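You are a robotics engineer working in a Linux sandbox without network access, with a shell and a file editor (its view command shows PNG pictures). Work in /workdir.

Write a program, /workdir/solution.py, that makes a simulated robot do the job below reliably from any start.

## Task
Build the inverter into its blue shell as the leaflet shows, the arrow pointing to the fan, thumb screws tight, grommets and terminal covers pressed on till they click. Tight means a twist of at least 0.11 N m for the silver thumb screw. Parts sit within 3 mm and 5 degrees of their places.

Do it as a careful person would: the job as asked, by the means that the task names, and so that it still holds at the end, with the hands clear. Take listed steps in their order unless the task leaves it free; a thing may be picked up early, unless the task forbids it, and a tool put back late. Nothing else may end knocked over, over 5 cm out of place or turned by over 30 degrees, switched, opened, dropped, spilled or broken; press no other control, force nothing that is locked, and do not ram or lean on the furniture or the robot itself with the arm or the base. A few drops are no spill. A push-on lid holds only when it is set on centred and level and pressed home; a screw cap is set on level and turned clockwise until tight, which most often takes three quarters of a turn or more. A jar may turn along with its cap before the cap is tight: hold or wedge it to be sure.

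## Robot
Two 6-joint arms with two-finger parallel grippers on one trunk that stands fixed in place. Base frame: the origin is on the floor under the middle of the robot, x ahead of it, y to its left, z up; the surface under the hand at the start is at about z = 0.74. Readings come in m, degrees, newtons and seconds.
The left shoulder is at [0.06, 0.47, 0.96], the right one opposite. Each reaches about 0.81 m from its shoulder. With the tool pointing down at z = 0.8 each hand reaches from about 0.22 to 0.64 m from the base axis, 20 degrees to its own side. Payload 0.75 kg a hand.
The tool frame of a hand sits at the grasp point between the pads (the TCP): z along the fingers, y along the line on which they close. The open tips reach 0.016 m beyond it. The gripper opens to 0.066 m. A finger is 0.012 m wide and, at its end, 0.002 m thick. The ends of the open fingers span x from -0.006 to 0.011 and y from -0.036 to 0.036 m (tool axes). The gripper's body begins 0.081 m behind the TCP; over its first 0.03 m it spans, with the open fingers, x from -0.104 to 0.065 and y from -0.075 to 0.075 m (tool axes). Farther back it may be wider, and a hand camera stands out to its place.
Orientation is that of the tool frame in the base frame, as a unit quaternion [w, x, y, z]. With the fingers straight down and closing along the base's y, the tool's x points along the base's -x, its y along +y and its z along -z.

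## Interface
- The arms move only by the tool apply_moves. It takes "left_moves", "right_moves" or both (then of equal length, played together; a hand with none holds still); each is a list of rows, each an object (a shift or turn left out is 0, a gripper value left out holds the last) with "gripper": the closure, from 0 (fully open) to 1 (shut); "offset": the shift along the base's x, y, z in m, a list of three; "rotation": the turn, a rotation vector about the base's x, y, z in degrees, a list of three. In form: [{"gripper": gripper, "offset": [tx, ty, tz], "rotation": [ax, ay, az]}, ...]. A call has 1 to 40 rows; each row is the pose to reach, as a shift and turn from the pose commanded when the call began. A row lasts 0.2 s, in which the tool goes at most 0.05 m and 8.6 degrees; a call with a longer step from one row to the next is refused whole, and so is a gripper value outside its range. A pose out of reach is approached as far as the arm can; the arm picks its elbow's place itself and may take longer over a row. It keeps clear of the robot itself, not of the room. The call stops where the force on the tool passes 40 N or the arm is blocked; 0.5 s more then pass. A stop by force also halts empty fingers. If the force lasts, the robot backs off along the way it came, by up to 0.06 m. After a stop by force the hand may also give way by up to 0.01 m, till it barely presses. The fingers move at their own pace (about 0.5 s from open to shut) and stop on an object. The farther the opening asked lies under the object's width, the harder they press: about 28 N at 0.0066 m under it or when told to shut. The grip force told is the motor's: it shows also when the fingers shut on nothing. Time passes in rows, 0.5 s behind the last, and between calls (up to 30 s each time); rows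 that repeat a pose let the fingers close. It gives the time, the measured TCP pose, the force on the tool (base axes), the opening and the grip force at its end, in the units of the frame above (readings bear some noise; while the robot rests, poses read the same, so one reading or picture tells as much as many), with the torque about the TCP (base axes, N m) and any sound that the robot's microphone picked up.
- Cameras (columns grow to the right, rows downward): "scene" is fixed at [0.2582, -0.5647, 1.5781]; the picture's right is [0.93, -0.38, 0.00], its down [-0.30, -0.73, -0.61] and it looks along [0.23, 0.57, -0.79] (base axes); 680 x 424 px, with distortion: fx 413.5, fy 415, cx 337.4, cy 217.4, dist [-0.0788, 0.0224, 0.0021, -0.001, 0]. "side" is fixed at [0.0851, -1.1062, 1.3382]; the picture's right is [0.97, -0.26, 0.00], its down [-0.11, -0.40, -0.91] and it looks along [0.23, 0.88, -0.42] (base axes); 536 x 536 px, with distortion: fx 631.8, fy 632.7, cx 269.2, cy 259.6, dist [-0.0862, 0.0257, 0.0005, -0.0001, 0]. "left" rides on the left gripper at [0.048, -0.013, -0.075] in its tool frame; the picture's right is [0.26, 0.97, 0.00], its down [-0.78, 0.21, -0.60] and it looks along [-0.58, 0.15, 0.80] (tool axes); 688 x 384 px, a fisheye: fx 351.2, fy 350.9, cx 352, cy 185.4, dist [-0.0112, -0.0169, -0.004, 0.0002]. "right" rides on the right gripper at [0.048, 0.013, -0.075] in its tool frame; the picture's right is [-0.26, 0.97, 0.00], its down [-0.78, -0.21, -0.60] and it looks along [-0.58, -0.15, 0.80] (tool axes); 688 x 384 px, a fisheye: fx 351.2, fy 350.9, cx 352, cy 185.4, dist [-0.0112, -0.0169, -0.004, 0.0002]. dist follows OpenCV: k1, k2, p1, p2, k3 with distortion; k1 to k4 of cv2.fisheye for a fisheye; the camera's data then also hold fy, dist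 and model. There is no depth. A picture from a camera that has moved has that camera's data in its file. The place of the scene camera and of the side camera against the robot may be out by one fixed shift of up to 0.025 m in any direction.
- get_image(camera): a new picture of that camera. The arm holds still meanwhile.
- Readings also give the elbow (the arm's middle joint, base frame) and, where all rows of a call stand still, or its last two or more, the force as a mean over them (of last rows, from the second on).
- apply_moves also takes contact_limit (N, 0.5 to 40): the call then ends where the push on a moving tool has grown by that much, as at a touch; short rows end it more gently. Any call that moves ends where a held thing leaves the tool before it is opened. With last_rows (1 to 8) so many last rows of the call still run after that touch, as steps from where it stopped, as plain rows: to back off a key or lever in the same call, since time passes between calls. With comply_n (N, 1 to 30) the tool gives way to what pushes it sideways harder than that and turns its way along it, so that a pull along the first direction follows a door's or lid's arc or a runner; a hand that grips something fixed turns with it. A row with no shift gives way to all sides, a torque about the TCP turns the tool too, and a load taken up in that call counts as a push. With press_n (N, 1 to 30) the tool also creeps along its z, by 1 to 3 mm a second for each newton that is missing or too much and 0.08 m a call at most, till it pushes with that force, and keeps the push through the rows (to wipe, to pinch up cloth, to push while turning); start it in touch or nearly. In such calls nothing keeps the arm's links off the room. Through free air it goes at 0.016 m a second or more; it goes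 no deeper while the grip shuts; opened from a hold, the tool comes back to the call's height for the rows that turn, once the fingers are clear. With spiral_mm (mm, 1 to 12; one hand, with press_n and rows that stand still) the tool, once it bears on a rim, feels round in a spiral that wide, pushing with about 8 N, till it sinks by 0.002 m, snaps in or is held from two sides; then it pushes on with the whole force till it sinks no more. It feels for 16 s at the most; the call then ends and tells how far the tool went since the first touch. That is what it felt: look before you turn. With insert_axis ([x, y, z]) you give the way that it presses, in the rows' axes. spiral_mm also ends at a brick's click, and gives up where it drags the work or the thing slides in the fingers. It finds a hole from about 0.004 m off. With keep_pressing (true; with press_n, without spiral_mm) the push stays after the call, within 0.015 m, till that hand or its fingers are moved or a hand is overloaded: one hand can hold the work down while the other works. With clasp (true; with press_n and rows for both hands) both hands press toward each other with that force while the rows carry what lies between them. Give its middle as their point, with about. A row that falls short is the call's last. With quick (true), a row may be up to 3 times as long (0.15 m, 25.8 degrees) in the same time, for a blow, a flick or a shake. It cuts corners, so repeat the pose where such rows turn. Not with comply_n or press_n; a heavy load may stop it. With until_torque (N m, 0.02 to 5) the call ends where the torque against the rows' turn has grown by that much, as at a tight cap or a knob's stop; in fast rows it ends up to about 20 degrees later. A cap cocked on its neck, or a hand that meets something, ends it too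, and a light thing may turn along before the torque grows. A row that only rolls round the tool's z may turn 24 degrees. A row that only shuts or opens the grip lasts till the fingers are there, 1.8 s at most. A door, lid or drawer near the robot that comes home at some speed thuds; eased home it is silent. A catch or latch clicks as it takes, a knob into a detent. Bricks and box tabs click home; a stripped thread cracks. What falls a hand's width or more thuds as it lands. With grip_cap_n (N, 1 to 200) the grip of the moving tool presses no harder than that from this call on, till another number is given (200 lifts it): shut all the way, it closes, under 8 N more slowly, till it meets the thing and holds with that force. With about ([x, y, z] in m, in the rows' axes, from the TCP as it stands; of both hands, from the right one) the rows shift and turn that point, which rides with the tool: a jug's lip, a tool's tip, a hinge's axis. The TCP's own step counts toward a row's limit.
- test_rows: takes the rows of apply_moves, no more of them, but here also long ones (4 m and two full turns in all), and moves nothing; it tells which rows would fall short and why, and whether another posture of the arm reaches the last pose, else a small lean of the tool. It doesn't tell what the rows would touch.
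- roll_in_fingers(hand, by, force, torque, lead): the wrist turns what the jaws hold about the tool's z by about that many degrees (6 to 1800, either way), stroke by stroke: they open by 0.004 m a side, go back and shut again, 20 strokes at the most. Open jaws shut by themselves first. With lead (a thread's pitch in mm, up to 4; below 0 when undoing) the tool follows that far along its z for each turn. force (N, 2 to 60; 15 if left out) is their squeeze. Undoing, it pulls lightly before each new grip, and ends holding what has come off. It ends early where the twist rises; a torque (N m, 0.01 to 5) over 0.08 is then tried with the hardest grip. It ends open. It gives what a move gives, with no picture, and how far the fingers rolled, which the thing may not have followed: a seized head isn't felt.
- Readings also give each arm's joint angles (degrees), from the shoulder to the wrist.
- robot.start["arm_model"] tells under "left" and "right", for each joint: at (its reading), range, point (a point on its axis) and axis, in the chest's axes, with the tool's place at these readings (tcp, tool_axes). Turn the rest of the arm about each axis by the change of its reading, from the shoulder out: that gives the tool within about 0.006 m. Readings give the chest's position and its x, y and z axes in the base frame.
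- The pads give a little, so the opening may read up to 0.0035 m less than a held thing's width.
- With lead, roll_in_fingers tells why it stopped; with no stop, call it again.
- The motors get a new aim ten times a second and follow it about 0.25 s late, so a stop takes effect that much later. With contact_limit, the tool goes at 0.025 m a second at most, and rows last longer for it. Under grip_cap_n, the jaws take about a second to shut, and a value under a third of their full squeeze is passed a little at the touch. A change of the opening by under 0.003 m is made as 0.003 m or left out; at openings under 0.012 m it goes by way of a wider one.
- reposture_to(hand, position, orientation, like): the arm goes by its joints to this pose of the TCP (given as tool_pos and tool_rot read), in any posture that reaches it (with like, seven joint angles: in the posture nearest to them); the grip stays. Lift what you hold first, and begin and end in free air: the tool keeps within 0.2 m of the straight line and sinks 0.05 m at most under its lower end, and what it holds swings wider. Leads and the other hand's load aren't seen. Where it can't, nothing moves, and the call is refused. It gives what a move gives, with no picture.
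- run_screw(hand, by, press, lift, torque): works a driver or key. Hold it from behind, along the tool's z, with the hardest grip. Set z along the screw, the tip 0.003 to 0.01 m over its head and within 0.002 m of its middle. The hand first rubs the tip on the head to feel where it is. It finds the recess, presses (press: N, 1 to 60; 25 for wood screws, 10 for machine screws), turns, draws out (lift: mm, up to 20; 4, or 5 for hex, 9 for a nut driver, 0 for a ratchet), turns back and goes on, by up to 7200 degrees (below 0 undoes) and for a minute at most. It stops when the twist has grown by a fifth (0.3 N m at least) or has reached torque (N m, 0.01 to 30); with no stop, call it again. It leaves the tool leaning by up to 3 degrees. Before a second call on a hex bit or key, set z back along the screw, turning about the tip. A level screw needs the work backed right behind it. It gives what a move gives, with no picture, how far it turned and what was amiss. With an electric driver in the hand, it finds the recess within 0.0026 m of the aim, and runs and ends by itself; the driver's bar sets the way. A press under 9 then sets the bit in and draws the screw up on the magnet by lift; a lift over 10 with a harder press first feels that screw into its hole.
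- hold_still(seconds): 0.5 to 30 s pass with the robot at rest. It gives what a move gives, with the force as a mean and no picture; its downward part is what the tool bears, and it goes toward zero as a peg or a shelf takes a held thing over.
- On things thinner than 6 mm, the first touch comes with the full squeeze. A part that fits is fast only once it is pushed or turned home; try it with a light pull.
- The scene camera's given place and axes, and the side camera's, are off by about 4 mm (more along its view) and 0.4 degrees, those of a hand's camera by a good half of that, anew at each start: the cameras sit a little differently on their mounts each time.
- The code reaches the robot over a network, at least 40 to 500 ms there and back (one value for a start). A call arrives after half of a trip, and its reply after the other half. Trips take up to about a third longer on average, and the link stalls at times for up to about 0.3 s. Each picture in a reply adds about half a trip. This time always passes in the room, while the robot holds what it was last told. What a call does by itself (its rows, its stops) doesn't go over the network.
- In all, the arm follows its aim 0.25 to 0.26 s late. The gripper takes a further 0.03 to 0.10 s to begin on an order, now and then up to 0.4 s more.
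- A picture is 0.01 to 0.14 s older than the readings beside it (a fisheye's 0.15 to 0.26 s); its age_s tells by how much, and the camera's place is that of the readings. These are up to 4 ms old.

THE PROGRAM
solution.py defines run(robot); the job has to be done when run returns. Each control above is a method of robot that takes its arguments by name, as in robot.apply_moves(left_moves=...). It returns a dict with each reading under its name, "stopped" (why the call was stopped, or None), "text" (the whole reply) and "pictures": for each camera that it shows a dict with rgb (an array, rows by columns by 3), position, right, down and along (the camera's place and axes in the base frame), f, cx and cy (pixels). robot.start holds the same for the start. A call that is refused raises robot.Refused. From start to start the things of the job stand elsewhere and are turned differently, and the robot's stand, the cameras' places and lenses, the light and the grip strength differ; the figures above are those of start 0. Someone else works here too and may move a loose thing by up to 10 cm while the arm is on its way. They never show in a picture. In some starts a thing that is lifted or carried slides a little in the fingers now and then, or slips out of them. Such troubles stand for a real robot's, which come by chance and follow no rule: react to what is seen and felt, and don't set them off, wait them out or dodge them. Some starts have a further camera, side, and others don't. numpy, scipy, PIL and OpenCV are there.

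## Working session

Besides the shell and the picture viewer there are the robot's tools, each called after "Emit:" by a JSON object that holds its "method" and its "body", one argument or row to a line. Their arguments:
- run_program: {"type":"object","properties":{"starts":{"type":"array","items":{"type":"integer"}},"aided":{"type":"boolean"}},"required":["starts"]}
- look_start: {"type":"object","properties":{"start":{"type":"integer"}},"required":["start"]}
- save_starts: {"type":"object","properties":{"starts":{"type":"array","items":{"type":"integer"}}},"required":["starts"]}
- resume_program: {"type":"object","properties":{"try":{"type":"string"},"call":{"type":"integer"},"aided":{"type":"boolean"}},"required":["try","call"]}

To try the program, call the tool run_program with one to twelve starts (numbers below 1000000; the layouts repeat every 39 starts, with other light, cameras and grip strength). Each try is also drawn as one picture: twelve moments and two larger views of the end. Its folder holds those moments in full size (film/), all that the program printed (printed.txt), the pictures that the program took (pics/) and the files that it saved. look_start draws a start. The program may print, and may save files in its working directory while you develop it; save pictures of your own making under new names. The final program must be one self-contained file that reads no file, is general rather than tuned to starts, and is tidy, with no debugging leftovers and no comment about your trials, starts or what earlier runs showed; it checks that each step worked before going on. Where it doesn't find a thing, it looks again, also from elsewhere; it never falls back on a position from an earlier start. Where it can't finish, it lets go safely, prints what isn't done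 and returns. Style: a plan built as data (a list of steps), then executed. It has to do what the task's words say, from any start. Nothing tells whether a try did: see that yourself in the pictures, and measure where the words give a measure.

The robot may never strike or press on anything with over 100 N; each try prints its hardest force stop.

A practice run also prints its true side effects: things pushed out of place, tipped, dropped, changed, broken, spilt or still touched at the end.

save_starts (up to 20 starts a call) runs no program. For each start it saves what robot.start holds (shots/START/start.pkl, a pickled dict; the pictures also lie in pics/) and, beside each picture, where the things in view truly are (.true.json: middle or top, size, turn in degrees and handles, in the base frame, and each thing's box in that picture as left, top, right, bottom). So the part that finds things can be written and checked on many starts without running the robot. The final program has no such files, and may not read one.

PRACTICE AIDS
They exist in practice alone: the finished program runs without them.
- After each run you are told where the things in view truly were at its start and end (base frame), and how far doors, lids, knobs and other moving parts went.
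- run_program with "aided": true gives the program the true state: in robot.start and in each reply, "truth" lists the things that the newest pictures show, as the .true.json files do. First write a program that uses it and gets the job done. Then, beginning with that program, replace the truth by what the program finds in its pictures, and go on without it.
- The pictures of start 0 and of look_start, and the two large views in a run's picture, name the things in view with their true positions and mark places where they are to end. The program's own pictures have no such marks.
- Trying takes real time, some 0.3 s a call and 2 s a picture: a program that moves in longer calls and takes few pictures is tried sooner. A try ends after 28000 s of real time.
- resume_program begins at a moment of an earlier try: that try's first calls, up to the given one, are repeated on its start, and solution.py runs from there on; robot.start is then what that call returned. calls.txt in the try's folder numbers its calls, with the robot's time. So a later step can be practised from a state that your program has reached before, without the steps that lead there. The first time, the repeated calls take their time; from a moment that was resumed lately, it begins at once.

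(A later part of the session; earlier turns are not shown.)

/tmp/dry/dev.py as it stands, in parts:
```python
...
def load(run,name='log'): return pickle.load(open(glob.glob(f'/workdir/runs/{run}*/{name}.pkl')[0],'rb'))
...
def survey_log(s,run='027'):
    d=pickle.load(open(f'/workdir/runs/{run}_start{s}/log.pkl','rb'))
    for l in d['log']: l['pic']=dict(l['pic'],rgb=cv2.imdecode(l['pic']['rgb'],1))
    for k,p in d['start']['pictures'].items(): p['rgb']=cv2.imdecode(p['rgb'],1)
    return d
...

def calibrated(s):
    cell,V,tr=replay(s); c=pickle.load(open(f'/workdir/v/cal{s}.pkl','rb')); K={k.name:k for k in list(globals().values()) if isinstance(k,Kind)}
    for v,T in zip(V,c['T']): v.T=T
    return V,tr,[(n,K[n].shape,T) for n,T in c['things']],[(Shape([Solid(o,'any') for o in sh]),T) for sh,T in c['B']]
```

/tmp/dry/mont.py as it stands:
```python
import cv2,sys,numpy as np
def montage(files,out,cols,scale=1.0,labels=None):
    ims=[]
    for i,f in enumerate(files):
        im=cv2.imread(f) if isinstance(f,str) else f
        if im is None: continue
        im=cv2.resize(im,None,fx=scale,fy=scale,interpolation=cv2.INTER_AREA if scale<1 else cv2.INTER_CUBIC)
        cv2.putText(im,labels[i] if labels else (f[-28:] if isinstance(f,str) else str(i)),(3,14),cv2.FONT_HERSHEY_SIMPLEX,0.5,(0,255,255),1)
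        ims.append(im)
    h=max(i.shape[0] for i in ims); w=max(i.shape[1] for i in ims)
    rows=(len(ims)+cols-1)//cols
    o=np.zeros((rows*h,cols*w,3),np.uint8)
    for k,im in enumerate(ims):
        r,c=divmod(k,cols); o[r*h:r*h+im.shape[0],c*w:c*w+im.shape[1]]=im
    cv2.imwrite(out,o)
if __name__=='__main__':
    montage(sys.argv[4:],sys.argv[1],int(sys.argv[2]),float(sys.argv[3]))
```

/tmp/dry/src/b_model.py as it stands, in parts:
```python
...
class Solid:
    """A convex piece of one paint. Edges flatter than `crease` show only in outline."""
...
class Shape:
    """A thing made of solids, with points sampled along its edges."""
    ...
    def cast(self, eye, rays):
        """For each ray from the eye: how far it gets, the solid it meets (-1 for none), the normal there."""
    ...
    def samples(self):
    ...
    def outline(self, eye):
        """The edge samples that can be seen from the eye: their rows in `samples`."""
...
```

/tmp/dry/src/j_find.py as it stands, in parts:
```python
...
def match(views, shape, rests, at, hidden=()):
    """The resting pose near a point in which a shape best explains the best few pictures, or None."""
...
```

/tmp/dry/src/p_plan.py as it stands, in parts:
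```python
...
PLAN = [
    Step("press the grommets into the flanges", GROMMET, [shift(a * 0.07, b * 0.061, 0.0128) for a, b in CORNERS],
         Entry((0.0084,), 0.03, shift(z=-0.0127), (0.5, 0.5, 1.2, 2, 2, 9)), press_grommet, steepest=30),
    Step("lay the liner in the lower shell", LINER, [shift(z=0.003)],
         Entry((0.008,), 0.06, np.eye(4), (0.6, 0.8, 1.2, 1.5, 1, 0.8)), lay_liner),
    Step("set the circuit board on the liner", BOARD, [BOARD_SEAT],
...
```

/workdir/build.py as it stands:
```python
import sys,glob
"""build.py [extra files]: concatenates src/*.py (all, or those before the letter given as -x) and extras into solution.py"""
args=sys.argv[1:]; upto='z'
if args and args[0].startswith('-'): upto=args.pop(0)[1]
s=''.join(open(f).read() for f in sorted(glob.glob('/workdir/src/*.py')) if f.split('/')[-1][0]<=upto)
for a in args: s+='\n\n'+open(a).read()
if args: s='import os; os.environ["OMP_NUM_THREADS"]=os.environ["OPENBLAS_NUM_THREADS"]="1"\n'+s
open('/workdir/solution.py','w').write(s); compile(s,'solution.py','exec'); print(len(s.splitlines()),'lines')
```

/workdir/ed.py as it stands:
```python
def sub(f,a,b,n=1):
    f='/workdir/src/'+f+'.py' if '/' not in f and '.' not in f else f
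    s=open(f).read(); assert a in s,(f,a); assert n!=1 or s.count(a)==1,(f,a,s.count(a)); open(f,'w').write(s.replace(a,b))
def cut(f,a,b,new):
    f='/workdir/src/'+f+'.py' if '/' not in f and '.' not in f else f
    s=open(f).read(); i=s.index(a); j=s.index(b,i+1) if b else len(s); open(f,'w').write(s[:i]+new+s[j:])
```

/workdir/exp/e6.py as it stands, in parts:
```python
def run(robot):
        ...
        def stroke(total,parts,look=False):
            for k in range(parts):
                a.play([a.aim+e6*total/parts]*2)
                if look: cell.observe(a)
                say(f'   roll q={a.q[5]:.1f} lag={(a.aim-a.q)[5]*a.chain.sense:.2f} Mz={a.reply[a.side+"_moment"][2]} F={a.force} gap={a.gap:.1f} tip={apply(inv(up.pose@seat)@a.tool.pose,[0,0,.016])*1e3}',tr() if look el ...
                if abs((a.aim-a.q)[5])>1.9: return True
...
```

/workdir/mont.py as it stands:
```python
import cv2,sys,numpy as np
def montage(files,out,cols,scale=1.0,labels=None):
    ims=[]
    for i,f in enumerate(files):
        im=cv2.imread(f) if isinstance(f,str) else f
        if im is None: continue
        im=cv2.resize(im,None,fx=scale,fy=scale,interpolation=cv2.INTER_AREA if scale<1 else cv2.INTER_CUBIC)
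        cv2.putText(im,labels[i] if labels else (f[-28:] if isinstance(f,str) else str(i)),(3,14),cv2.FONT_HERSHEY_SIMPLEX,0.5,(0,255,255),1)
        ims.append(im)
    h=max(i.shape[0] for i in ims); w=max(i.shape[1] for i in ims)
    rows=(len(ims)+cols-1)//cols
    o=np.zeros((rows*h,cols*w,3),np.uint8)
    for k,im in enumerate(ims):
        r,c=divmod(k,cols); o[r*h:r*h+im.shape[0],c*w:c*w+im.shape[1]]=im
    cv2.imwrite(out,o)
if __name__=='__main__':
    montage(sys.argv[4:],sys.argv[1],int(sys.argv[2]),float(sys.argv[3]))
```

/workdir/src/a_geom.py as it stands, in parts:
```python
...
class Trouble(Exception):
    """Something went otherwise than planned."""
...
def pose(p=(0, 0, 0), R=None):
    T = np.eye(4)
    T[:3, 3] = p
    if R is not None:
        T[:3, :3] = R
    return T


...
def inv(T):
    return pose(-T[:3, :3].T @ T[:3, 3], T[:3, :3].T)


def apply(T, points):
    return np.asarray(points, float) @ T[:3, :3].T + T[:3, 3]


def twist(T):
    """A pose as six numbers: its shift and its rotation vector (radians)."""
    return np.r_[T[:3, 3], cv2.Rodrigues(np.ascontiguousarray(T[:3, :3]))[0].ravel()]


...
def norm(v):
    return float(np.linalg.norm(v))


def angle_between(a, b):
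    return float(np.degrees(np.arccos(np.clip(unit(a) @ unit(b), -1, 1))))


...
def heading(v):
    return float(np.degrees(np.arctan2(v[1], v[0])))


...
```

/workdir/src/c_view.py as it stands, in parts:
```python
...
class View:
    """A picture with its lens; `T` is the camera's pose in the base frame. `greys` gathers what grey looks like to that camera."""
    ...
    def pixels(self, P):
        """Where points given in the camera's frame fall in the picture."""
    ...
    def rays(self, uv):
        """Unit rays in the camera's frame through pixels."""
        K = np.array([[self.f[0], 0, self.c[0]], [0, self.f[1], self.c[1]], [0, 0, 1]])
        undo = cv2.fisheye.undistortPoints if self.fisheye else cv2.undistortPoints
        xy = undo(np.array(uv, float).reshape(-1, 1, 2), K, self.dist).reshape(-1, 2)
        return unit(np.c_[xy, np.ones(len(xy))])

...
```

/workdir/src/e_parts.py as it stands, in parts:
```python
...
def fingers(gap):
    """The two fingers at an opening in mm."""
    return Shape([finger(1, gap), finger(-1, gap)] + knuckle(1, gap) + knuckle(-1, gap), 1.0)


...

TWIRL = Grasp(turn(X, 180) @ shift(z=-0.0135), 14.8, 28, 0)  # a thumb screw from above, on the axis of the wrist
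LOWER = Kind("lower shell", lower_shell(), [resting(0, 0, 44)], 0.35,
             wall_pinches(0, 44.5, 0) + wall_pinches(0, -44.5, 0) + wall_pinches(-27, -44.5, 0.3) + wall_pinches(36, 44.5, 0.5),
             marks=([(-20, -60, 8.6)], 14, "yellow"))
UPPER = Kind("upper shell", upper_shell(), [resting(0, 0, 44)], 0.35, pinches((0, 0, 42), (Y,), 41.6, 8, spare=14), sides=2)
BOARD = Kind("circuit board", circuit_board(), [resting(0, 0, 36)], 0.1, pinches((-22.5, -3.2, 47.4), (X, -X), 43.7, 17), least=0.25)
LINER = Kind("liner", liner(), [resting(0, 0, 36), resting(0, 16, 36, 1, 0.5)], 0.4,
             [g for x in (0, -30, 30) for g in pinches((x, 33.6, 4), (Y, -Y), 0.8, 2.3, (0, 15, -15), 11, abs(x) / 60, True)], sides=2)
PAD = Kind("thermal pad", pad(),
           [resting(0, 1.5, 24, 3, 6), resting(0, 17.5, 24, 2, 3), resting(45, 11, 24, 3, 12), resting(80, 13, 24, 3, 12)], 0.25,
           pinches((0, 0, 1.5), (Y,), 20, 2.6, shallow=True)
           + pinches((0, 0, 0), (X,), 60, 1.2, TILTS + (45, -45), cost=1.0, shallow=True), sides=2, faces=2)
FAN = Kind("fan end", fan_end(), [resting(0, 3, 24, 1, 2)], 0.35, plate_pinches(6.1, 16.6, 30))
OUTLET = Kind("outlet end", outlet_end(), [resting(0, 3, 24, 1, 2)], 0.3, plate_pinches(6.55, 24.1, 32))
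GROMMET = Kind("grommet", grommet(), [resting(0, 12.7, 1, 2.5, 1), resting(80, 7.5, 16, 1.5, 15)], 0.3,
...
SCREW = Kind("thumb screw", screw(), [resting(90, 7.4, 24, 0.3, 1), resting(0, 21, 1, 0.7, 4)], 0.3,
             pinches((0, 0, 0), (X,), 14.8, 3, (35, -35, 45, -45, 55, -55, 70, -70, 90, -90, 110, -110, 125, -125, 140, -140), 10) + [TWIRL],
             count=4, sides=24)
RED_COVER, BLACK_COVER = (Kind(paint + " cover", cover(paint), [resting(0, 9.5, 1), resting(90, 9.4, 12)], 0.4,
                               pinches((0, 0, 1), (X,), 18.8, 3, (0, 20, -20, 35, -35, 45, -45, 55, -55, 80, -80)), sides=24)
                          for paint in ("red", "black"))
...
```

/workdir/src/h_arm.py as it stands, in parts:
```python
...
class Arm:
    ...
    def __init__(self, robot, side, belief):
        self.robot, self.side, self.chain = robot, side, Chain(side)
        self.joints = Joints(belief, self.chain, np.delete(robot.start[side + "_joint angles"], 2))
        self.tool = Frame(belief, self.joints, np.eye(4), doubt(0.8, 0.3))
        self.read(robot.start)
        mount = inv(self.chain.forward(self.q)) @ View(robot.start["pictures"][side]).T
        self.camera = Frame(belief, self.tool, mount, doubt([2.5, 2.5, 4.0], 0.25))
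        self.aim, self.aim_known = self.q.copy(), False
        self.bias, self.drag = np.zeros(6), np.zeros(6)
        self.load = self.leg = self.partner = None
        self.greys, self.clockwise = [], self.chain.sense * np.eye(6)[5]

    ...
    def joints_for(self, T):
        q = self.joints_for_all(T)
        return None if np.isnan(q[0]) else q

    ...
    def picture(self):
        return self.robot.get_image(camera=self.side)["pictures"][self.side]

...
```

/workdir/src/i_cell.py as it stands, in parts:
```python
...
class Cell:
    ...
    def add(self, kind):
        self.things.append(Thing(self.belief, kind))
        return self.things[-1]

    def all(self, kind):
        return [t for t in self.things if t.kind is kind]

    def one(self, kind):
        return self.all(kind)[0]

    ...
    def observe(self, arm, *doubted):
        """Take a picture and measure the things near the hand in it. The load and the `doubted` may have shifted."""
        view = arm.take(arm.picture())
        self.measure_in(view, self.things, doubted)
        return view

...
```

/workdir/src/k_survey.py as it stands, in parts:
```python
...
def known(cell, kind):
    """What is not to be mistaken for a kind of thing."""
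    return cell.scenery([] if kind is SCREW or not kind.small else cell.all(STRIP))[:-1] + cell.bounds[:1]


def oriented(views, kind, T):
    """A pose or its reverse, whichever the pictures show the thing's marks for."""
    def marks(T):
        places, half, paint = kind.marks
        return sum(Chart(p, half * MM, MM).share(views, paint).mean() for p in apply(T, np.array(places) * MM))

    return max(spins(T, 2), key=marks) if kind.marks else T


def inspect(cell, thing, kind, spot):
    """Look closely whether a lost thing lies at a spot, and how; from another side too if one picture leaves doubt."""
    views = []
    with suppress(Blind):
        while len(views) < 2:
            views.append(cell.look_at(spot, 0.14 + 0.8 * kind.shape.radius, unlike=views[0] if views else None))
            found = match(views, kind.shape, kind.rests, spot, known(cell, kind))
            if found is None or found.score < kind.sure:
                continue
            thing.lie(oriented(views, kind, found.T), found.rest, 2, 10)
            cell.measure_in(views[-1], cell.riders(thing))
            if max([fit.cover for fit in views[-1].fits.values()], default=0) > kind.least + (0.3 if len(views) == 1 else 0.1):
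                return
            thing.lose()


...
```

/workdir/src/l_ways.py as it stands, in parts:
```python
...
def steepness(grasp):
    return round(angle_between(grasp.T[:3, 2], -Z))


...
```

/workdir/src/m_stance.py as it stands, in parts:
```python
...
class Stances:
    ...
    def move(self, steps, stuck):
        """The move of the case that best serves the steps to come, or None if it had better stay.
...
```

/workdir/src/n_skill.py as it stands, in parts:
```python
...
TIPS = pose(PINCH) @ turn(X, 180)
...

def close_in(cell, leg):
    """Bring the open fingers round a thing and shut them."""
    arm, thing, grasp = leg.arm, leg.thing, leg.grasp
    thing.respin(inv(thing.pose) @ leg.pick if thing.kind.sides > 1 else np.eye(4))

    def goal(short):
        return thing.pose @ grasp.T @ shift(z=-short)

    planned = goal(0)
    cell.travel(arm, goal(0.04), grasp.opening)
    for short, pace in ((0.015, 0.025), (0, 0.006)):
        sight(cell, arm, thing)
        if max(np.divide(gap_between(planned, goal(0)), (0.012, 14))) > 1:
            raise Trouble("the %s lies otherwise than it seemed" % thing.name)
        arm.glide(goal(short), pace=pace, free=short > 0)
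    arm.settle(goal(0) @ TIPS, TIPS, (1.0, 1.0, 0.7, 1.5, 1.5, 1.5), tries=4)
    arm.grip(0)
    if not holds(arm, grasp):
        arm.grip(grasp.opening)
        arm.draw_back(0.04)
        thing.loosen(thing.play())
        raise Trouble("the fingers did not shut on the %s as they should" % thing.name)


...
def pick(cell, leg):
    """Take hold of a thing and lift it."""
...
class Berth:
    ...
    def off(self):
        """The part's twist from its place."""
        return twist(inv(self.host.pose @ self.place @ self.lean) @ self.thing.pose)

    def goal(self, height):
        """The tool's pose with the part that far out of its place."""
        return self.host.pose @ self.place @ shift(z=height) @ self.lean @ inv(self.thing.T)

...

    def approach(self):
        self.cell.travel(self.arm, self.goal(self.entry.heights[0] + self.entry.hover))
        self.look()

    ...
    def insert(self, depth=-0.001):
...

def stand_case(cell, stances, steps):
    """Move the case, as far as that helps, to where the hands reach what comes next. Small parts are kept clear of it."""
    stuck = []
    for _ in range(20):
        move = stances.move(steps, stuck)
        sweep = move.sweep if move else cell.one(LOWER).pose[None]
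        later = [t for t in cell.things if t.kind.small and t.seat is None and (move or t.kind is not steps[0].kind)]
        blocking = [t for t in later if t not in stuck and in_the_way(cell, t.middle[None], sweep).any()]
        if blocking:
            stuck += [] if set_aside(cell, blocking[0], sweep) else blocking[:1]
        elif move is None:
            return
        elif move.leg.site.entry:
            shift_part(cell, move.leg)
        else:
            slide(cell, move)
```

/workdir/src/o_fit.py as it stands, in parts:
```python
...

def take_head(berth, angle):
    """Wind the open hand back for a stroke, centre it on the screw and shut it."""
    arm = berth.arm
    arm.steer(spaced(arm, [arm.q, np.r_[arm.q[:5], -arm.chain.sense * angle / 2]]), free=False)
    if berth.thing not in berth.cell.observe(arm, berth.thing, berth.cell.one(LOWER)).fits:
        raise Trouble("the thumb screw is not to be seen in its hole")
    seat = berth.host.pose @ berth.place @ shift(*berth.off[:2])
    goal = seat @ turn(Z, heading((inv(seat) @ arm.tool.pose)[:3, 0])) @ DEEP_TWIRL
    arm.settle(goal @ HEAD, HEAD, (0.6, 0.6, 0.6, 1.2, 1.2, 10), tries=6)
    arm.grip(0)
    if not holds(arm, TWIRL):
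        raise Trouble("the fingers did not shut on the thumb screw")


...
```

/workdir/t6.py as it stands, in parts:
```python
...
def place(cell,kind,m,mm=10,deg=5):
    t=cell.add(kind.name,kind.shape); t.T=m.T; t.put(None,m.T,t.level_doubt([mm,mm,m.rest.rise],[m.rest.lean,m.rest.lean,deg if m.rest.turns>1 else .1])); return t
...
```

```bash
cd /workdir; df -h /workdir /tmp | tail -2; du -sh runs; PYTHONPATH=. python - <<'EOF'
from ed import *
sub('k_survey','found = match(views, kind.shape, kind.rests, spot, known(cell, kind))','found = match(views, kind.shape, kind.rests, spot, known(cell, thing.kind))')
EOF
cp exp/hook.py old/hook_ctx5.py
cat > exp/hook.py <<'EOF'
import pickle,time as _time,traceback,glob,sys
np.set_printoptions(linewidth=200,precision=2,suppress=True)
SIX=np.array([1e3,1e3,1e3,57.3,57.3,57.3])
NOTE=['']; COUNT=[0]; LOG=open('log.txt','w'); CALLS={'n':0,'t':0,'truth':[]}; KEEP=True; CELL=[None]
def say(*a): print(*a,file=LOG); LOG.flush()
def note(*a): NOTE[0]=' '.join(str(x) for x in a); say(f'== t={CALLS["t"]:.0f} c={CALLS["n"]} cpu={_time.process_time():.0f}',NOTE[0])
def short(t): return {'lower shell':'low','upper shell':'up','circuit board':'board','thermal pad':'pad','fan end':'fan','outlet end':'out','grommet':'gro','thumb screw':'scr','red cover':'red','black cover':'blk'}.get(t.name,t.name)+(str(CELL[0].all(t.kind).index(t)) if t.kind.count>1 else '')
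def true_near(t):
    key=t.name.split()[-1] if t.kind in(BOARD,PAD,SCREW,RED_COVER,BLACK_COVER) else t.name.split()[0]
    c=[x for x in CALLS['truth'] if key in x['name']]
    if not c: return ''
    x=min(c,key=lambda x:norm(np.array(x['centre'])-t.middle)); return f"true{(np.array(x['centre'])*1e3).round()} y{x['yaw']} t{x['tilt']}"
def where(t): return f'{short(t)}{(t.middle*1e3).round()} y{heading(t.pose[:3,0]):.0f} t{angle_between(t.pose[:3,2],Z):.0f}' if not t.lost else short(t)+' lost'
class Spy:
    def __init__(s,robot): s.r=robot; s.start=robot.start; s.Refused=robot.Refused
    def __getattr__(s,name):
        def call(**k):
            try: r=getattr(s.r,name)(**k)
            except s.Refused as e: say('   !! REFUSED',name,e); CALLS['n']+=1; raise
            CALLS['n']+=1; CALLS['t']=r.get('time',CALLS['t'])
            if name=='get_image': CALLS['truth']=r.get('truth',[])
            extra=[l for l in r['text'].split('\n') if l and not l.startswith(('time','left','right','chest','stops so far','truth'))]
            if extra and name!='get_image': say('   !!',r.get('time'),' | '.join(extra)[:300])
            return r
        return call
def _overlay(view,items,scale=1.5):
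    im=cv2.resize((255*(view.rgb[:,:,::-1]/255.)**.75).astype(np.uint8),None,fx=scale,fy=scale,interpolation=cv2.INTER_CUBIC)
    for shape,T,col in items:
        Tc=inv(view.T)@T; P=apply(Tc,shape.samples[shape.outline(inv(Tc)[:3,3]),:3]); uv=((view.pixels(P[P[:,2]>.01])+.5)*scale).astype(int)
        uv=uv[(uv>=0).all(1)&(uv<im.shape[1::-1]).all(1)]; im[uv[:,1],uv[:,0]]=col
    return im
def around(owner,name):
    def deco(f):
        old=getattr(owner,name) if owner else globals()[name]
        new=lambda *a,**k: f(old,*a,**k)
        setattr(owner,name,new) if owner else globals().__setitem__(name,new)
    return deco
@around(Cell,'observe')
def _(old,self,arm,*a):
    before={t:t.pose for t in self.things}; tool=arm.tool.pose
    v=old(self,arm,*a); COUNT[0]+=1; v.n=COUNT[0]
    def mv(t): return norm((apply(inv(arm.tool.pose)@t.pose,t.shape.middle)-apply(inv(tool)@before[t],t.shape.middle)))*1e3
    say(f' o{COUNT[0]} {arm.side[0]} '+' '.join(f'{short(t)}:{f.cover:.2f}/{mv(t):.1f}' for t,f in v.fits.items())+' | '+' '.join(f'{short(t)}:{f.cover:.2f}({f.seen})' for t,f in v.missed.items() if f.seen>12))
    pickle.dump(dict(T=v.T,M=arm.camera.T,gap=arm.gap,side=arm.side,things=[(t.name,t.pose) for t in self.things],fits=[self.things.index(t) for t in v.fits],missed=[self.things.index(t) for t in v.missed],note=NOTE[0],time=CALLS['t'],tool=arm.tool.pose,load=arm.load and self.things.index(arm.load),pic=CALLS['pic'],greys=arm.greys,truth=CALLS['truth'],bounds=[([o.corners*1e3 for o in sh.solids],T) for sh,T in self.bounds]),open(f'o{COUNT[0]:03d}.pkl','wb'))
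    return v
@around(Arm,'take')
def _(old,self,picture): CALLS['pic']=dict(picture,rgb=cv2.imencode('.png',picture['rgb'],[16,1])[1]); return old(self,picture)
N=[0]; NUD=open('nudges.txt','w'); STE=open('steers.txt','w')
@around(Arm,'settle')
def _(old,self,goal,spot,*a,**k):
    N[0]=0; r=old(self,goal,spot,*a,**k); say(f'  settle n={N[0]} left={r:.2f}',-twist(inv(self.tool.pose@spot)@goal)*SIX); return r
@around(Arm,'nudge')
def _(old,self,step):
    q=self.q; old(self,step); N[0]+=1; NUD.write(' '.join(f'{x:.3f}' for x in np.r_[N[0],step,self.q-q,self.bias,self.drag])+'\n'); NUD.flush()
@around(Arm,'steer')
def _(old,self,path,gap=None,free=True):
    q=self.q; b=self.bias.copy(); d=self.drag.copy(); old(self,path,gap,free); late=path[-1]-([q]+list(path))[len(path)//2]
    if free: STE.write(self.side+' '+(short(self.load) if self.load else '-')+' '+' '.join(f'{x:.3f}' for x in np.r_[path[-1],late,self.q-path[-1],b,d])+'\n'); STE.flush()
def _trouble(self,*a):
    Exception.__init__(self,*a); say('   TROUBLE',a,'@',' < '.join(f.name for f in traceback.extract_stack()[-2:-14:-1] if f.name not in('_','<lambda>')))
Trouble.__init__=_trouble
@around(None,'search')
def _(old,views,kind,*a):
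    r=old(views,kind,*a); say('  search',kind.name,' '.join(f'{m.score:.2f}/{m.gain*1e6:.0f}@{m.T[0,3]:.3f},{m.T[1,3]:.3f}' for m in r)); return r
@around(None,'inspect')
def _(old,cell,thing,kind,spot):
    note('inspect',thing.name,spot*1e3); old(cell,thing,kind,spot); say('  ->',where(thing),true_near(thing))
@around(None,'oriented')
def _(old,views,kind,T):
    say('  match',kind.name,round(sys._getframe(2).f_locals['found'].score,2)); return old(views,kind,T)
@around(Cell,'measure_in')
def _(old,self,view,things,*a):
    old(self,view,things,*a)
    if sys._getframe(2).f_code.co_name=='inspect': say('  fit',[round(f.cover,2) for f in view.fits.values()],[round(f.cover,2) for f in view.missed.values()])
@around(None,'close_in')
def _(old,cell,leg):
    a=leg.arm; note('take',where(leg.thing),a.side,'tilt',steepness(leg.grasp),'w',leg.grasp.width,'q',a.joints_for(leg.pick@leg.grasp.T)); old(cell,leg)
    say('  shut',f'{a.gap:.1f}',twist(inv(leg.thing.pose@leg.grasp.T@TIPS)@a.tool.pose@TIPS)*SIX,where(leg.thing),true_near(leg.thing))
@around(None,'pick')
def _(old,cell,leg):
    old(cell,leg); say('  inhand',f'{leg.arm.gap:.1f}',twist(leg.grasp.T@leg.thing.T)*SIX)
@around(Berth,'approach')
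def _(old,self):
    note('bring',short(self.thing),'to','seat' if self.site.seat is not None else 'bench' if self.host is self.cell.bench else 'strip',(self.host.pose@self.place)[:3,3]*1e3,'q',self.arm.joints_for(self.goal(0))); old(self)
def _state(b,tag): say(f'  {tag}',b.off*SIX,'F',b.arm.force,f'gap {b.arm.gap:.1f}')
@around(Berth,'enter')
def _(old,self,h): old(self,h); _state(self,f'entered {h}')
@around(Berth,'sink')
def _(old,self,h): r=old(self,h); _state(self,f'sunk {r}'); return r
@around(Berth,'push')
def _(old,self,f): old(self,f); _state(self,f'push {f} ({self.arm.force@self.axis:.0f})')
@around(Berth,'seen')
def _(old,self):
    r=old(self); say('  result',short(self.thing),r,self.off*SIX,true_near(self.thing),'case',true_near(self.cell.one(LOWER))); return r
@around(None,'wind')
def _(old,arm,angle,*a):
    play=arm.play; row=[]
    def spy(*a,**k):
        try: play(*a,**k)
        finally: row.append(f'{arm.moment[2]:.2f}')
    arm.play=spy
    try: return old(arm,angle,*a)
    finally: del arm.play; say('  wind',angle,' '.join(row),f'gap {arm.gap:.1f} F',arm.force)
@around(None,'take_head')
def _(old,b,angle): old(b,angle); say('  head',b.off[:3]*1e3,true_near(b.thing))
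@around(None,'slide')
def _(old,cell,move):
    note('slide to',move.leg.place[:2,3],round(heading(move.leg.place[:3,0])),len(move.sweep)); old(cell,move); say('  slid',where(move.leg.thing),true_near(move.leg.thing))
@around(None,'seek')
def _(old,cell,thing): note('seek',short(thing)); old(cell,thing)
# ---- checkpoints
def _names():
    K=[k for k in globals().values() if isinstance(k,Kind)]; return {k.name:k for k in K},[s for st in PLAN for s in st.seats]
def checkpoint(cell):
    K,seats=_names(); F=cell.belief.frames
    if any(a.load for a in cell.arms): return
    d=dict(P=cell.belief.P,bounds=[([o.corners*1e3 for o in sh.solids],T,sh.spacing*1e3) for sh,T in cell.bounds],count=COUNT[0],n=CALLS['n'],time=CALLS['t'],
      frames=[(f.T,F.index(f.parent) if f.parent else None) for f in F],
      things=[(t.name,next((i for i,r in enumerate(t.kind.rests) if r is t.rest),None),next((i for i,s in enumerate(seats) if s is t.seat),None),t.watched,t.last_seen) for t in cell.things],
      arms=[(a.joints.offset,a.q,a.aim,a.aim_known,a.bias,a.drag,a.greys) for a in cell.arms])
    pickle.dump(d,open(f'ck{CALLS["n"]:04d}.pkl','wb')); say('CHECKPOINT',CALLS['n'],CALLS['t'])
def restore(cell,d):
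    K,seats=_names()
    for name,r,s,w,ls in d['things']:
        t=cell.add(K[name]); t.rest=None if r is None else t.kind.rests[r]; t.seat=None if s is None else seats[s]; t.watched=w; t.last_seen=ls
    F=cell.belief.frames
    for f,(T,p) in zip(F,d['frames']): f.T=T; f.parent=None if p is None else F[p]
    for a,x in zip(cell.arms,d['arms']): a.joints.offset,a.joints.q,a.aim,a.aim_known,a.bias,a.drag,a.greys=x
    cell.belief.P=d['P']; cell.bounds=[(Shape([Solid(o,'any') for o in sh],sp),T) for sh,T,sp in d['bounds']]; cell.one(LOWER).seat=np.eye(4); COUNT[0]=d['count']; CALLS['n']=d['n']
@around(None,'stand_case')
def _(old,cell,*a): checkpoint(cell); note('plan'); old(cell,*a)
@around(None,'fetch')
def _(old,cell,step): checkpoint(cell); return old(cell,step)
RESUME=[None]
@around(None,'calibrate')
def _(old,cell):
    CELL[0]=cell
    if not RESUME[0]: old(cell)
@around(None,'survey')
def _(old,cell):
    if RESUME[0]: return restore(cell,RESUME[0])
    old(cell); note('surveyed',' '.join(where(t) for t in cell.things))
@around(None,'run')
def _(old,robot):
    if robot.start['time']>0:
        for f in sorted(glob.glob('/workdir/runs/*/ck*.pkl'))[::-1]:
            d=pickle.load(open(f,'rb'))
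            if all(np.abs(np.delete(robot.start[s+'_joint angles'],2)-x[1]).max()<.6 for s,x in zip(('left','right'),d['arms'])) and abs(d['time']-robot.start['time'])<3: RESUME[0]=d; say('resumed',f); break
        else: print('no checkpoint',robot.start['time']); return
        robot.start['pictures']=pickle.load(open('/workdir/shots/0/start.pkl','rb'))['pictures']
    try: old(Spy(robot))
    except Exception: say(traceback.format_exc()); print(traceback.format_exc()[-700:])
    note('end')
EOF
cat >> dev.py <<'EOF'
KINDS={k.name:k for k in list(globals().values()) if isinstance(k,Kind)}
def ob(run,n):
    d=pickle.load(open(glob.glob(f'/workdir/runs/{run}*/o{n:03d}.pkl')[0],'rb')); p=dict(d['pic']); p['rgb']=cv2.imdecode(p['rgb'],1)
    v=View(p,list(d['greys'])); v.__dict__.update({k:d[k] for k in d if k not in('pic','greys')}); v.n=n; v.bounds=[(Shape([Solid(o,'any') for o in sh]),T) for sh,T in d['bounds']]
    w,h=v.size; rays=v.rays(np.stack(np.meshgrid(np.arange(1,w,3),np.arange(1,h,3)),-1))
    hid=(fingers(round(v.gap*2)/2).cast(v.M[:3,3],rays@v.M[:3,:3].T)[1]>=0)|(rays[:,2]<.5)
    v.clear=1-cv2.dilate(cv2.resize(hid.reshape((h+1)//3,-1).astype(np.uint8),(w,h),interpolation=cv2.INTER_NEAREST),np.ones((5,5),np.uint8)); return v
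def drawn(v,scale=1.0,bare=False):
    im=cv2.resize((255*(v.rgb[:,:,::-1]/255.)**.75).astype(np.uint8),None,fx=scale,fy=scale,interpolation=cv2.INTER_CUBIC)
    for k in [] if bare else v.fits+v.missed:
        n,T=v.things[k]; shape=KINDS[n].shape; col=(0,0,255) if k in v.missed else (0,255,255) if k==v.load else (0,255,0)
        Tc=inv(v.T)@T; P=apply(Tc,shape.samples[shape.outline(inv(Tc)[:3,3]),:3]); uv=((v.pixels(P[P[:,2]>.01])+.5)*scale).astype(int)
        uv=uv[(uv>=0).all(1)&(uv<im.shape[1::-1]).all(1)]; im[uv[:,1],uv[:,0]]=col
    return im
EOF
cat > see.py <<'EOF'
"""see.py RUN n n n ... [z=scale] [c=x0,y0,x1,y1] [b] -> v/see.png"""
from dev import *
a=sys.argv[2:]; opt=dict(x.split('=') for x in a if '=' in x); z=float(opt.get('z',1)); ims=[]; run=sys.argv[1]
for x in a:
    if ':' in x: run,x=x.split(':')
    if not x.isdigit(): continue
    v=ob(run,int(x)); im=drawn(v,z,'b' in a)
    if 'c' in opt: x0,y0,x1,y1=[int(float(c)*z) for c in opt['c'].split(',')]; im=np.ascontiguousarray(im[y0:y1,x0:x1])
    cv2.putText(im,f'{v.n} {v.note[:24]}',(4,14),0,.45,(255,255,255),1); ims.append(im)
k=max(1,min(len(ims),1500//ims[0].shape[1])); ims+=[ims[0]*0]*(-len(ims)%k); cv2.imwrite('v/see.png',np.vstack([np.hstack(ims[i:i+k]) for i in range(0,len(ims),k)]))
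EOF
python build.py exp/hook.py; python -c "
import os; os.chdir('/tmp'); import sys; sys.path.insert(0,'/workdir'); import solution"
```

```text
/dev/vda        252G  3.3G   78G   5% /
/dev/vda        252G  3.3G   78G   5% /
1.5G	runs
2525 lines
```

Emit:
{"method": "run_program", "body": {
  "starts": [9,3],
  "aided": true
}}

```text
start 9: the program ran to its end; ended at 1032 s after 486 calls; force stops 0; side effects: none; picture: runs/028_start9/film.png
truly, at the start (base frame, m): blue lower shell middle [0.41, -0.03, 0.769], turned -90.0 degrees; pale green insulating liner middle [0.425, 0.245, 0.758], turned -90.0 degrees; tested circuit board middle [0.295, 0.281, 0.764], turned 3.0 degrees; pink thermal pad middle [0.51, 0.245, 0.758], turned -90.0 degrees; blue finned upper shell middle [0.302, -0.332, 0.761], turned -84.0 degrees; black fan end middle [0.47, -0.248, 0.771], turned -180.0 degrees; black outlet end middle [0.47, -0.32, 0.77], turned 0.0 degrees; black rubber grommet middle [0.535, -0.065, 0.749], turned 121.0 degrees; silver thumb screw middle [0.367, -0.18, 0.747], turned 47.0 degrees; black rubber grommet middle [0.311, 0.13, 0.749], turned 40.0 degrees; silver thumb screw middle [0.23, -0.097, 0.747], turned 158.0 degrees; black rubber grommet middle [0.21, 0.047, 0.749], turned 29.0 degrees; silver thumb screw middle [0.386, -0.227, 0.747], turned -3.0 degrees; black rubber grommet middle [0.305, -0.095, 0.749], turned 112.0 degrees; silver thumb screw middle [0.448, -0.4, 0.747], turned -94.0 degrees; black terminal cover middle [0.665, -0.213, 0.749], turned -140.0 degrees
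truly, at the end (base frame, m): blue lower shell middle [0.41, -0.03, 0.769], turned -90.0 degrees; pale green insulating liner middle [0.425, 0.245, 0.758], turned -90.0 degrees; tested circuit board middle [0.295, 0.281, 0.764], turned 3.0 degrees; pink thermal pad middle [0.51, 0.245, 0.758], turned -90.0 degrees; blue finned upper shell middle [0.302, -0.332, 0.761], turned -84.0 degrees; black fan end middle [0.47, -0.248, 0.771], turned -180.0 degrees; black outlet end middle [0.47, -0.32, 0.77], turned 0.0 degrees; black rubber grommet middle [0.535, -0.065, 0.749], turned 121.0 degrees; silver thumb screw middle [0.367, -0.18, 0.747], turned 47.0 degrees; black rubber grommet middle [0.311, 0.13, 0.749], turned 40.0 degrees; silver thumb screw middle [0.23, -0.097, 0.747], turned 158.0 degrees; black rubber grommet middle [0.21, 0.047, 0.749], turned 29.0 degrees; silver thumb screw middle [0.386, -0.227, 0.747], turned -3.0 degrees; black rubber grommet middle [0.305, -0.095, 0.749], turned 112.0 degrees; silver thumb screw middle [0.448, -0.4, 0.747], turned -94.0 degrees; black terminal cover middle [0.665, -0.213, 0.749], turned -140.0 degrees
Trying again to press the grommets into the flanges: the thermal pad is nowhere to be seen.
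Trying again to press the grommets into the flanges: the thermal pad is nowhere to be seen.
Trying again to press the grommets into the flanges: the thermal pad is nowhere to be seen.
Trying again to press the grommets into the flanges: the thermal pad is nowhere to be seen.
Trying again to press the grommets into the flanges: the thermal pad is nowhere to be seen.
Trying again to press the grommets into the flanges: the thermal pad is nowhere to be seen.
Trying again to press the grommets into the flanges: the thermal pad is nowhere to be seen.
Trying again to press the grommets into the flanges: the thermal pad is nowhere to be seen.
Trying again to press the grommets into the flanges: the thermal pad is nowhere to be seen.
Giving up: the thermal pad is nowhere to be seen.
Not done: press the grommets into the flanges
Not done: lay the liner in the lower shell
Not done: set the circuit board on the liner
Not done: lay the thermal pad on the heat sink
Not done: slide the fan end in at the arrow's head
Not done: slide the outlet end in
Not done: put the upper shell on
Not done: screw the thumb screws tight
Not done: press the red cover on
Not done: press the black cover on

start 3: the program ran to its end; ended at 893 s after 472 calls; force stops 0; side effects: none; picture: runs/028_start3/film.png
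truly, at the start (base frame, m): blue lower shell middle [0.501, 0.026, 0.769], turned 30.0 degrees; pale green insulating liner middle [0.475, 0.295, 0.758], turned -90.0 degrees; tested circuit board middle [0.325, 0.265, 0.764], turned -176.0 degrees; pink thermal pad middle [0.559, 0.298, 0.758], turned -78.0 degrees; blue finned upper shell middle [0.356, -0.426, 0.761], turned 63.0 degrees; black fan end middle [0.52, -0.199, 0.771], turned 180.0 degrees; black outlet end middle [0.52, -0.27, 0.77], turned 0.0 degrees; black rubber grommet middle [0.323, -0.156, 0.749], turned -159.0 degrees; silver thumb screw middle [0.588, 0.191, 0.747], turned -175.0 degrees; black rubber grommet middle [0.6, 0.237, 0.749], turned -117.0 degrees; silver thumb screw middle [0.328, -0.22, 0.747], turned 125.0 degrees; black rubber grommet middle [0.397, -0.202, 0.749], turned -3.0 degrees; silver thumb screw middle [0.604, -0.15, 0.747], turned 39.0 degrees; black rubber grommet middle [0.516, 0.181, 0.749], turned -179.0 degrees; silver thumb screw middle [0.364, -0.127, 0.747], turned 143.0 degrees; black terminal cover middle [0.67, -0.285, 0.749], turned 90.0 degrees
truly, at the end (base frame, m): blue lower shell middle [0.501, 0.026, 0.769], turned 30.0 degrees; pale green insulating liner middle [0.475, 0.295, 0.758], turned -90.0 degrees; tested circuit board middle [0.325, 0.265, 0.764], turned -176.0 degrees; pink thermal pad middle [0.559, 0.298, 0.758], turned -78.0 degrees; blue finned upper shell middle [0.356, -0.426, 0.761], turned 63.0 degrees; black fan end middle [0.52, -0.199, 0.771], turned 180.0 degrees; black outlet end middle [0.52, -0.27, 0.77], turned 0.0 degrees; black rubber grommet middle [0.323, -0.156, 0.749], turned -159.0 degrees; silver thumb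 screw middle [0.588, 0.191, 0.747], turned -175.0 degrees; black rubber grommet middle [0.6, 0.237, 0.749], turned -117.0 degrees; silver thumb screw middle [0.328, -0.22, 0.747], turned 125.0 degrees; black rubber grommet middle [0.397, -0.202, 0.749], turned -3.0 degrees; silver thumb screw middle [0.604, -0.15, 0.747], turned 39.0 degrees; black rubber grommet middle [0.516, 0.181, 0.749], turned -179.0 degrees; silver thumb screw middle [0.364, -0.127, 0.747], turned 143.0 degrees; black terminal cover middle [0.67, -0.285, 0.749], turned 90.0 degrees
Trying again to press the grommets into the flanges: the thermal pad is nowhere to be seen.
Trying again to press the grommets into the flanges: the thermal pad is nowhere to be seen.
Trying again to press the grommets into the flanges: the thermal pad is nowhere to be seen.
Trying again to press the grommets into the flanges: the thermal pad is nowhere to be seen.
Trying again to press the grommets into the flanges: the thermal pad is nowhere to be seen.
Trying again to press the grommets into the flanges: the thermal pad is nowhere to be seen.
Trying again to press the grommets into the flanges: the thermal pad is nowhere to be seen.
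Trying again to press the grommets into the flanges: the thermal pad is nowhere to be seen.
Trying again to press the grommets into the flanges: the thermal pad is nowhere to be seen.
Giving up: the thermal pad is nowhere to be seen.
Not done: press the grommets into the flanges
Not done: lay the liner in the lower shell
Not done: set the circuit board on the liner
Not done: lay the thermal pad on the heat sink
Not done: slide the fan end in at the arrow's head
Not done: slide the outlet end in
Not done: put the upper shell on
Not done: screw the thumb screws tight
Not done: press the red cover on
Not done: press the black cover on
```

```bash
cd /workdir; grep -v "^ o" runs/028_start9/log.txt | cut -c1-250 | head -90
```

```text
  search lower shell 0.76/32802@0.403,-0.028 0.36/14482@0.305,-0.318
  match lower shell 0.76
  search upper shell 0.79/26175@0.295,-0.323 0.32/10605@0.284,-0.222
  match upper shell 0.79
  search liner 0.77/12563@0.421,0.250 0.41/7592@0.422,0.207
  match liner 0.77
  search circuit board 0.23/5612@0.304,0.280
  match circuit board 0.23
  search fan end 0.75/4608@0.474,-0.257 0.26/1210@0.471,-0.328
  match fan end 0.75
  search outlet end 0.49/1911@0.474,-0.331 -0.38/-324@0.682,-0.172
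  match outlet end 0.49
  search rack 0.73/8632@0.475,-0.287 -0.12/-1193@0.454,-0.221
  match rack 0.73
  search stand 0.58/8238@0.466,0.244 0.22/2150@0.468,0.208
  match stand 0.58
  search strip 0.87/7067@0.265,-0.032 0.36/3034@0.266,0.055
  match strip 0.87
  search thermal pad 0.17/73@0.458,-0.172
== t=72 c=39 cpu=15 inspect thermal pad [ 458.45 -172.36  751.  ]
  -> pad lost true[510. 245. 758.] y-90.0 t0
  search red cover 0.63/349@0.475,-0.188 0.01/4@0.471,-0.179
== t=92 c=43 cpu=16 inspect red cover [ 475.01 -187.67  749.5 ]
  match red cover 0.5
  fit [0.67] []
  match red cover 0.64
  fit [0.96] []
  -> red[ 475. -188.  749.] y0 t0 true[ 665. -213.  749.] y-140.0 t0
  search black cover 0.68/379@0.668,-0.215 0.63/347@0.665,-0.215 0.02/21@0.307,-0.096 -0.01/-10@0.314,0.127 -0.05/-35@0.212,0.048 -0.06/-48@0.541,-0.065
== t=100 c=47 cpu=18 inspect black cover [ 668.35 -215.36  749.5 ]
  match black cover 0.73
  fit [0.94] []
  -> blk[ 670. -216.  749.] y-0 t0 true[ 665. -213.  749.] y-140.0 t0
  search grommet 0.70/432@0.308,-0.096 0.68/397@0.539,-0.067 0.73/348@0.315,0.129 0.70/323@0.214,0.047 0.33/101@0.253,-0.103 0.33/100@0.253,-0.101 0.25/78@0.253,-0.084 0.21/66@0.275,0.077 0.20/60@0.274,-0.085
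== t=106 c=49 cpu=19 inspect grommet [308.41 -96.49 748.6 ]
  match grommet 0.85
  fit [0.95] []
  -> gro0[310. -97. 749.] y0 t0 true[305. -95. 749.] y112.0 t0
== t=113 c=51 cpu=20 inspect grommet [538.83 -66.57 748.6 ]
  match grommet 0.69
  fit [0.96] []
  -> gro1[540. -68. 748.] y-0 t0 true[535. -65. 749.] y121.0 t0
== t=117 c=53 cpu=20 inspect grommet [315.34 128.92 748.6 ]
  match grommet 0.74
  fit [0.97] []
  -> gro2[317. 128. 749.] y0 t0 true[311. 130. 749.] y40.0 t0
== t=122 c=55 cpu=20 inspect grommet [213.73  46.89 748.6 ]
  match grommet 0.79
  fit [0.96] []
  -> gro3[215.  45. 748.] y0 t0 true[210.  47. 749.] y29.0 t0
  search thumb screw 0.45/104@0.240,-0.100 0.30/148@0.453,-0.396 0.37/83@0.238,-0.100 0.22/83@0.407,-0.241 0.18/79@0.343,-0.195 0.17/83@0.453,-0.398 0.19/63@0.386,-0.229 0.15/57@0.358,-0.167 0.12/45@0.453,-0.395
== t=127 c=57 cpu=22 inspect thumb screw [233.7  -98.69 747.4 ]
  match thumb screw 0.36
  fit [0.47] []
  match thumb screw 0.32
  fit [0.62] []
  -> scr0[235. -98. 747.] y67 t90 true[230. -97. 747.] y158.0 t90
== t=135 c=61 cpu=23 inspect thumb screw [ 452.59 -402.56  747.4 ]
  match thumb screw 0.49
  fit [0.62] []
  match thumb screw 0.44
  fit [0.5] []
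  -> scr1 lost true[230. -97. 747.] y158.0 t90
== t=144 c=65 cpu=24 inspect thumb screw [ 240.03 -106.7   747.4 ]
  -> scr1 lost true[230. -97. 747.] y158.0 t90
== t=154 c=69 cpu=24 inspect thumb screw [ 411.68 -236.6   747.4 ]
  -> scr1 lost true[230. -97. 747.] y158.0 t90
== t=162 c=73 cpu=25 inspect thumb screw [ 349.47 -196.74  747.4 ]
  -> scr1 lost true[230. -97. 747.] y158.0 t90
== t=171 c=77 cpu=26 inspect thumb screw [ 452.8  -404.67  747.4 ]
  match thumb screw 0.51
  fit [0.54] []
  match thumb screw 0.37
  fit [0.47] []
  -> scr1 lost true[230. -97. 747.] y158.0 t90
== t=180 c=81 cpu=26 inspect thumb screw [ 382.58 -222.89  747.4 ]
  match thumb screw 0.31
  fit [0.73] []
  -> scr1[ 391. -230.  747.] y-91 t90 true[ 386. -227.  747.] y-3.0 t90
== t=184 c=83 cpu=27 inspect thumb screw [ 359.8  -172.92  747.4 ]
  -> scr2 lost true[230. -97. 747.] y158.0 t90
== t=192 c=87 cpu=27 surveyed low[415. -33. 770.] y-90 t0 up[ 306. -335.  761.] y96 t0 liner[431. 242. 759.] y90 t0 board[301. 278. 765.] y-87 t0 fan[ 475. -251.  771.] y180 t3 out[ 475. -323.  770.] y-0 t3 rack[ 475. -296.  747.] y-0 t0 stand[467. 2
== t=192 c=87 cpu=28 seek pad
  search thermal pad 
   TROUBLE ('the thermal pad is nowhere to be seen',) @ seek < carry_out < run < <module> < _run_code < _run_module_as_main
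== t=278 c=128 cpu=32 seek pad
  search thermal pad 
   TROUBLE ('the thermal pad is nowhere to be seen',) @ seek < carry_out < run < <module> < _run_code < _run_module_as_main
== t=362 c=168 cpu=36 seek pad
  search thermal pad 
```

```bash
cd /workdir; grep -n -A4 "inspect thumb" runs/028_start9/log.txt | grep " o" | cut -c1-100 | head -20;  grep -v "^ o" runs/028_start3/log.txt | cut -c1-250 | sed -n '/search thermal/,/surveyed/p' | grep -v "^  match\|^  fit" | head -50; python see.py 028_start9 29 30 31 32 35 36
```

```text
80- o28 r low:0.86/1.2 strip:0.98/0.8 up:0.78/0.9 gro0:1.00/0.3 gro3:0.96/1.8 | 
83- o29 r low:0.79/1.3 strip:0.82/1.0 up:0.88/0.4 gro0:0.94/0.9 gro3:0.89/1.2 | 
88- o30 r up:0.88/1.3 rack:0.53/1.6 out:0.77/2.0 | 
91- o31 r up:0.64/2.0 rack:0.94/1.6 | 
96- o32 r low:0.76/1.3 strip:1.00/1.4 up:0.58/0.3 scr0:0.44/1.2 gro0:0.99/1.0 | 
97- o33 r low:0.80/1.2 strip:0.80/0.7 up:0.85/0.6 scr0:0.58/0.4 gro0:0.94/0.7 gro3:0.94/1.0 | 
100- o34 r low:0.54/0.6 up:0.98/0.7 rack:0.53/1.1 fan:0.76/1.1 gro1:0.89/0.4 | out:0.25(120)
101- o35 r up:0.79/0.5 fan:0.57/0.8 out:0.62/1.1 red:0.58/0.7 | rack:0.36(56)
104- o36 r low:0.59/0.9 up:0.83/0.5 rack:0.58/0.6 fan:0.68/0.4 red:0.92/0.2 | out:0.29(28)
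105- o37 r low:0.71/1.8 strip:0.96/1.6 up:1.00/1.0 rack:0.98/1.3 fan:0.61/1.4 gro0:0.90/1.3 | out:0.
108- o38 r up:1.00/1.2 rack:0.92/1.3 out:0.72/1.1 | 
111- o39 r up:1.00/1.0 rack:0.71/0.9 out:0.71/0.8 | fan:0.00(43)
116- o40 r low:0.57/0.9 up:0.92/0.3 fan:0.62/0.6 red:0.98/0.6 | rack:0.24(101)
121- o41 r low:0.67/0.6 strip:0.88/0.1 up:0.70/0.7 rack:0.70/0.1 out:0.64/0.2 red:0.99/0.3 gro0:0.98
122- o42 r low:0.49/0.5 strip:0.98/0.4 up:1.00/0.5 rack:0.73/0.5 fan:0.53/0.5 scr0:0.67/0.3 scr1:0.6
124-== t=192 c=87 cpu=27 surveyed low[415. -33. 770.] y-90 t0 up[ 306. -335.  761.] y96 t0 liner[431
  search thermal pad -0.11/-22@0.638,-0.469
  search red cover 0.64/274@0.632,-0.451 0.55/235@0.629,-0.450 0.19/74@0.642,-0.456
== t=64 c=39 cpu=16 inspect red cover [ 631.59 -451.14  749.5 ]
  -> red[ 631. -452.  749.] y0 t0 true[ 670. -285.  749.] y90.0 t0
  search black cover 0.54/155@0.672,-0.276 0.18/105@0.597,0.245 0.08/34@0.295,-0.071 0.03/21@0.324,-0.150 0.01/3@0.400,-0.194 -0.06/-49@0.513,0.182
== t=82 c=41 cpu=17 inspect black cover [ 672.21 -276.41  749.5 ]
  -> blk[ 673. -278.  749.] y0 t0 true[ 670. -285.  749.] y90.0 t0
  search grommet 0.66/395@0.514,0.185 0.78/328@0.597,0.241 0.66/325@0.324,-0.154 0.59/224@0.400,-0.198 0.49/101@0.285,-0.470 0.39/121@0.298,-0.069 0.30/123@0.300,-0.057 0.27/116@0.300,-0.082 0.20/92@0.299,0.122
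== t=86 c=43 cpu=18 inspect grommet [514.14 185.14 748.6 ]
  -> gro0[514. 185. 748.] y-0 t0 true[516. 181. 749.] y-179.0 t0
== t=96 c=46 cpu=19 inspect grommet [596.87 240.67 748.6 ]
  -> gro1[597. 241. 749.] y-0 t0 true[600. 237. 749.] y-117.0 t0
== t=98 c=48 cpu=19 inspect grommet [ 323.87 -154.42  748.6 ]
  -> gro2[ 325. -155.  748.] y-0 t0 true[ 323. -156.  749.] y-159.0 t0
== t=103 c=50 cpu=19 inspect grommet [ 399.78 -198.    748.6 ]
  -> gro3[ 400. -199.  748.] y0 t0 true[ 397. -202.  749.] y-3.0 t0
  search thumb screw 0.20/87@0.594,0.195 0.20/85@0.333,-0.225 0.18/79@0.594,0.195 0.18/66@0.351,-0.115 0.15/68@0.337,-0.198 0.13/59@0.597,-0.127 0.12/47@0.593,-0.133 0.11/43@0.247,-0.432 0.09/34@0.247,-0.450
== t=113 c=53 cpu=21 inspect thumb screw [587.12 194.64 747.4 ]
  -> scr0 lost true[ 364. -127.  747.] y143.0 t90
== t=126 c=58 cpu=22 inspect thumb screw [ 329.44 -219.31  747.4 ]
  -> scr0[ 331. -218.  747.] y34 t90 true[ 328. -220.  747.] y125.0 t90
== t=137 c=63 cpu=23 inspect thumb screw [596.82 189.79 747.4 ]
  -> scr1 lost true[ 364. -127.  747.] y143.0 t90
== t=148 c=68 cpu=23 inspect thumb screw [ 357.06 -118.51  747.4 ]
  -> scr1 lost true[ 364. -127.  747.] y143.0 t90
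== t=163 c=73 cpu=24 surveyed low[501.  30. 770.] y31 t0 up[ 362. -423.  761.] y64 t0 liner[472. 298. 759.] y91 t0 board[322. 266. 765.] y95 t0 fan[ 523. -193.  771.] y-179 t3 out[ 524. -265.  770.] y1 t2 rack[ 523. -237.  748.] y1 t0 stand[507. 299.
  search thermal pad 
   TROUBLE ('the thermal pad is nowhere to be seen',) @ seek < carry_out < run < <module> < _run_code < _run_module_as_main
== t=238 c=114 cpu=28 seek pad
  search thermal pad 
   TROUBLE ('the thermal pad is nowhere to be seen',) @ seek < carry_out < run < <module> < _run_code < _run_module_as_main
== t=311 c=154 cpu=32 seek pad
  search thermal pad 
   TROUBLE ('the thermal pad is nowhere to be seen',) @ seek < carry_out < run < <module> < _run_code < _run_module_as_main
== t=384 c=194 cpu=36 seek pad
  search thermal pad 
   TROUBLE ('the thermal pad is nowhere to be seen',) @ seek < carry_out < run < <module> < _run_code < _run_module_as_main
== t=456 c=234 cpu=40 seek pad
  search thermal pad 
   TROUBLE ('the thermal pad is nowhere to be seen',) @ seek < carry_out < run < <module> < _run_code < _run_module_as_main
== t=530 c=274 cpu=44 seek pad
  search thermal pad 
   TROUBLE ('the thermal pad is nowhere to be seen',) @ seek < carry_out < run < <module> < _run_code < _run_module_as_main
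== t=603 c=314 cpu=49 seek pad
  search thermal pad 
   TROUBLE ('the thermal pad is nowhere to be seen',) @ seek < carry_out < run < <module> < _run_code < _run_module_as_main
== t=677 c=354 cpu=53 seek pad
  search thermal pad 
   TROUBLE ('the thermal pad is nowhere to be seen',) @ seek < carry_out < run < <module> < _run_code < _run_module_as_main
== t=750 c=394 cpu=58 seek pad
```

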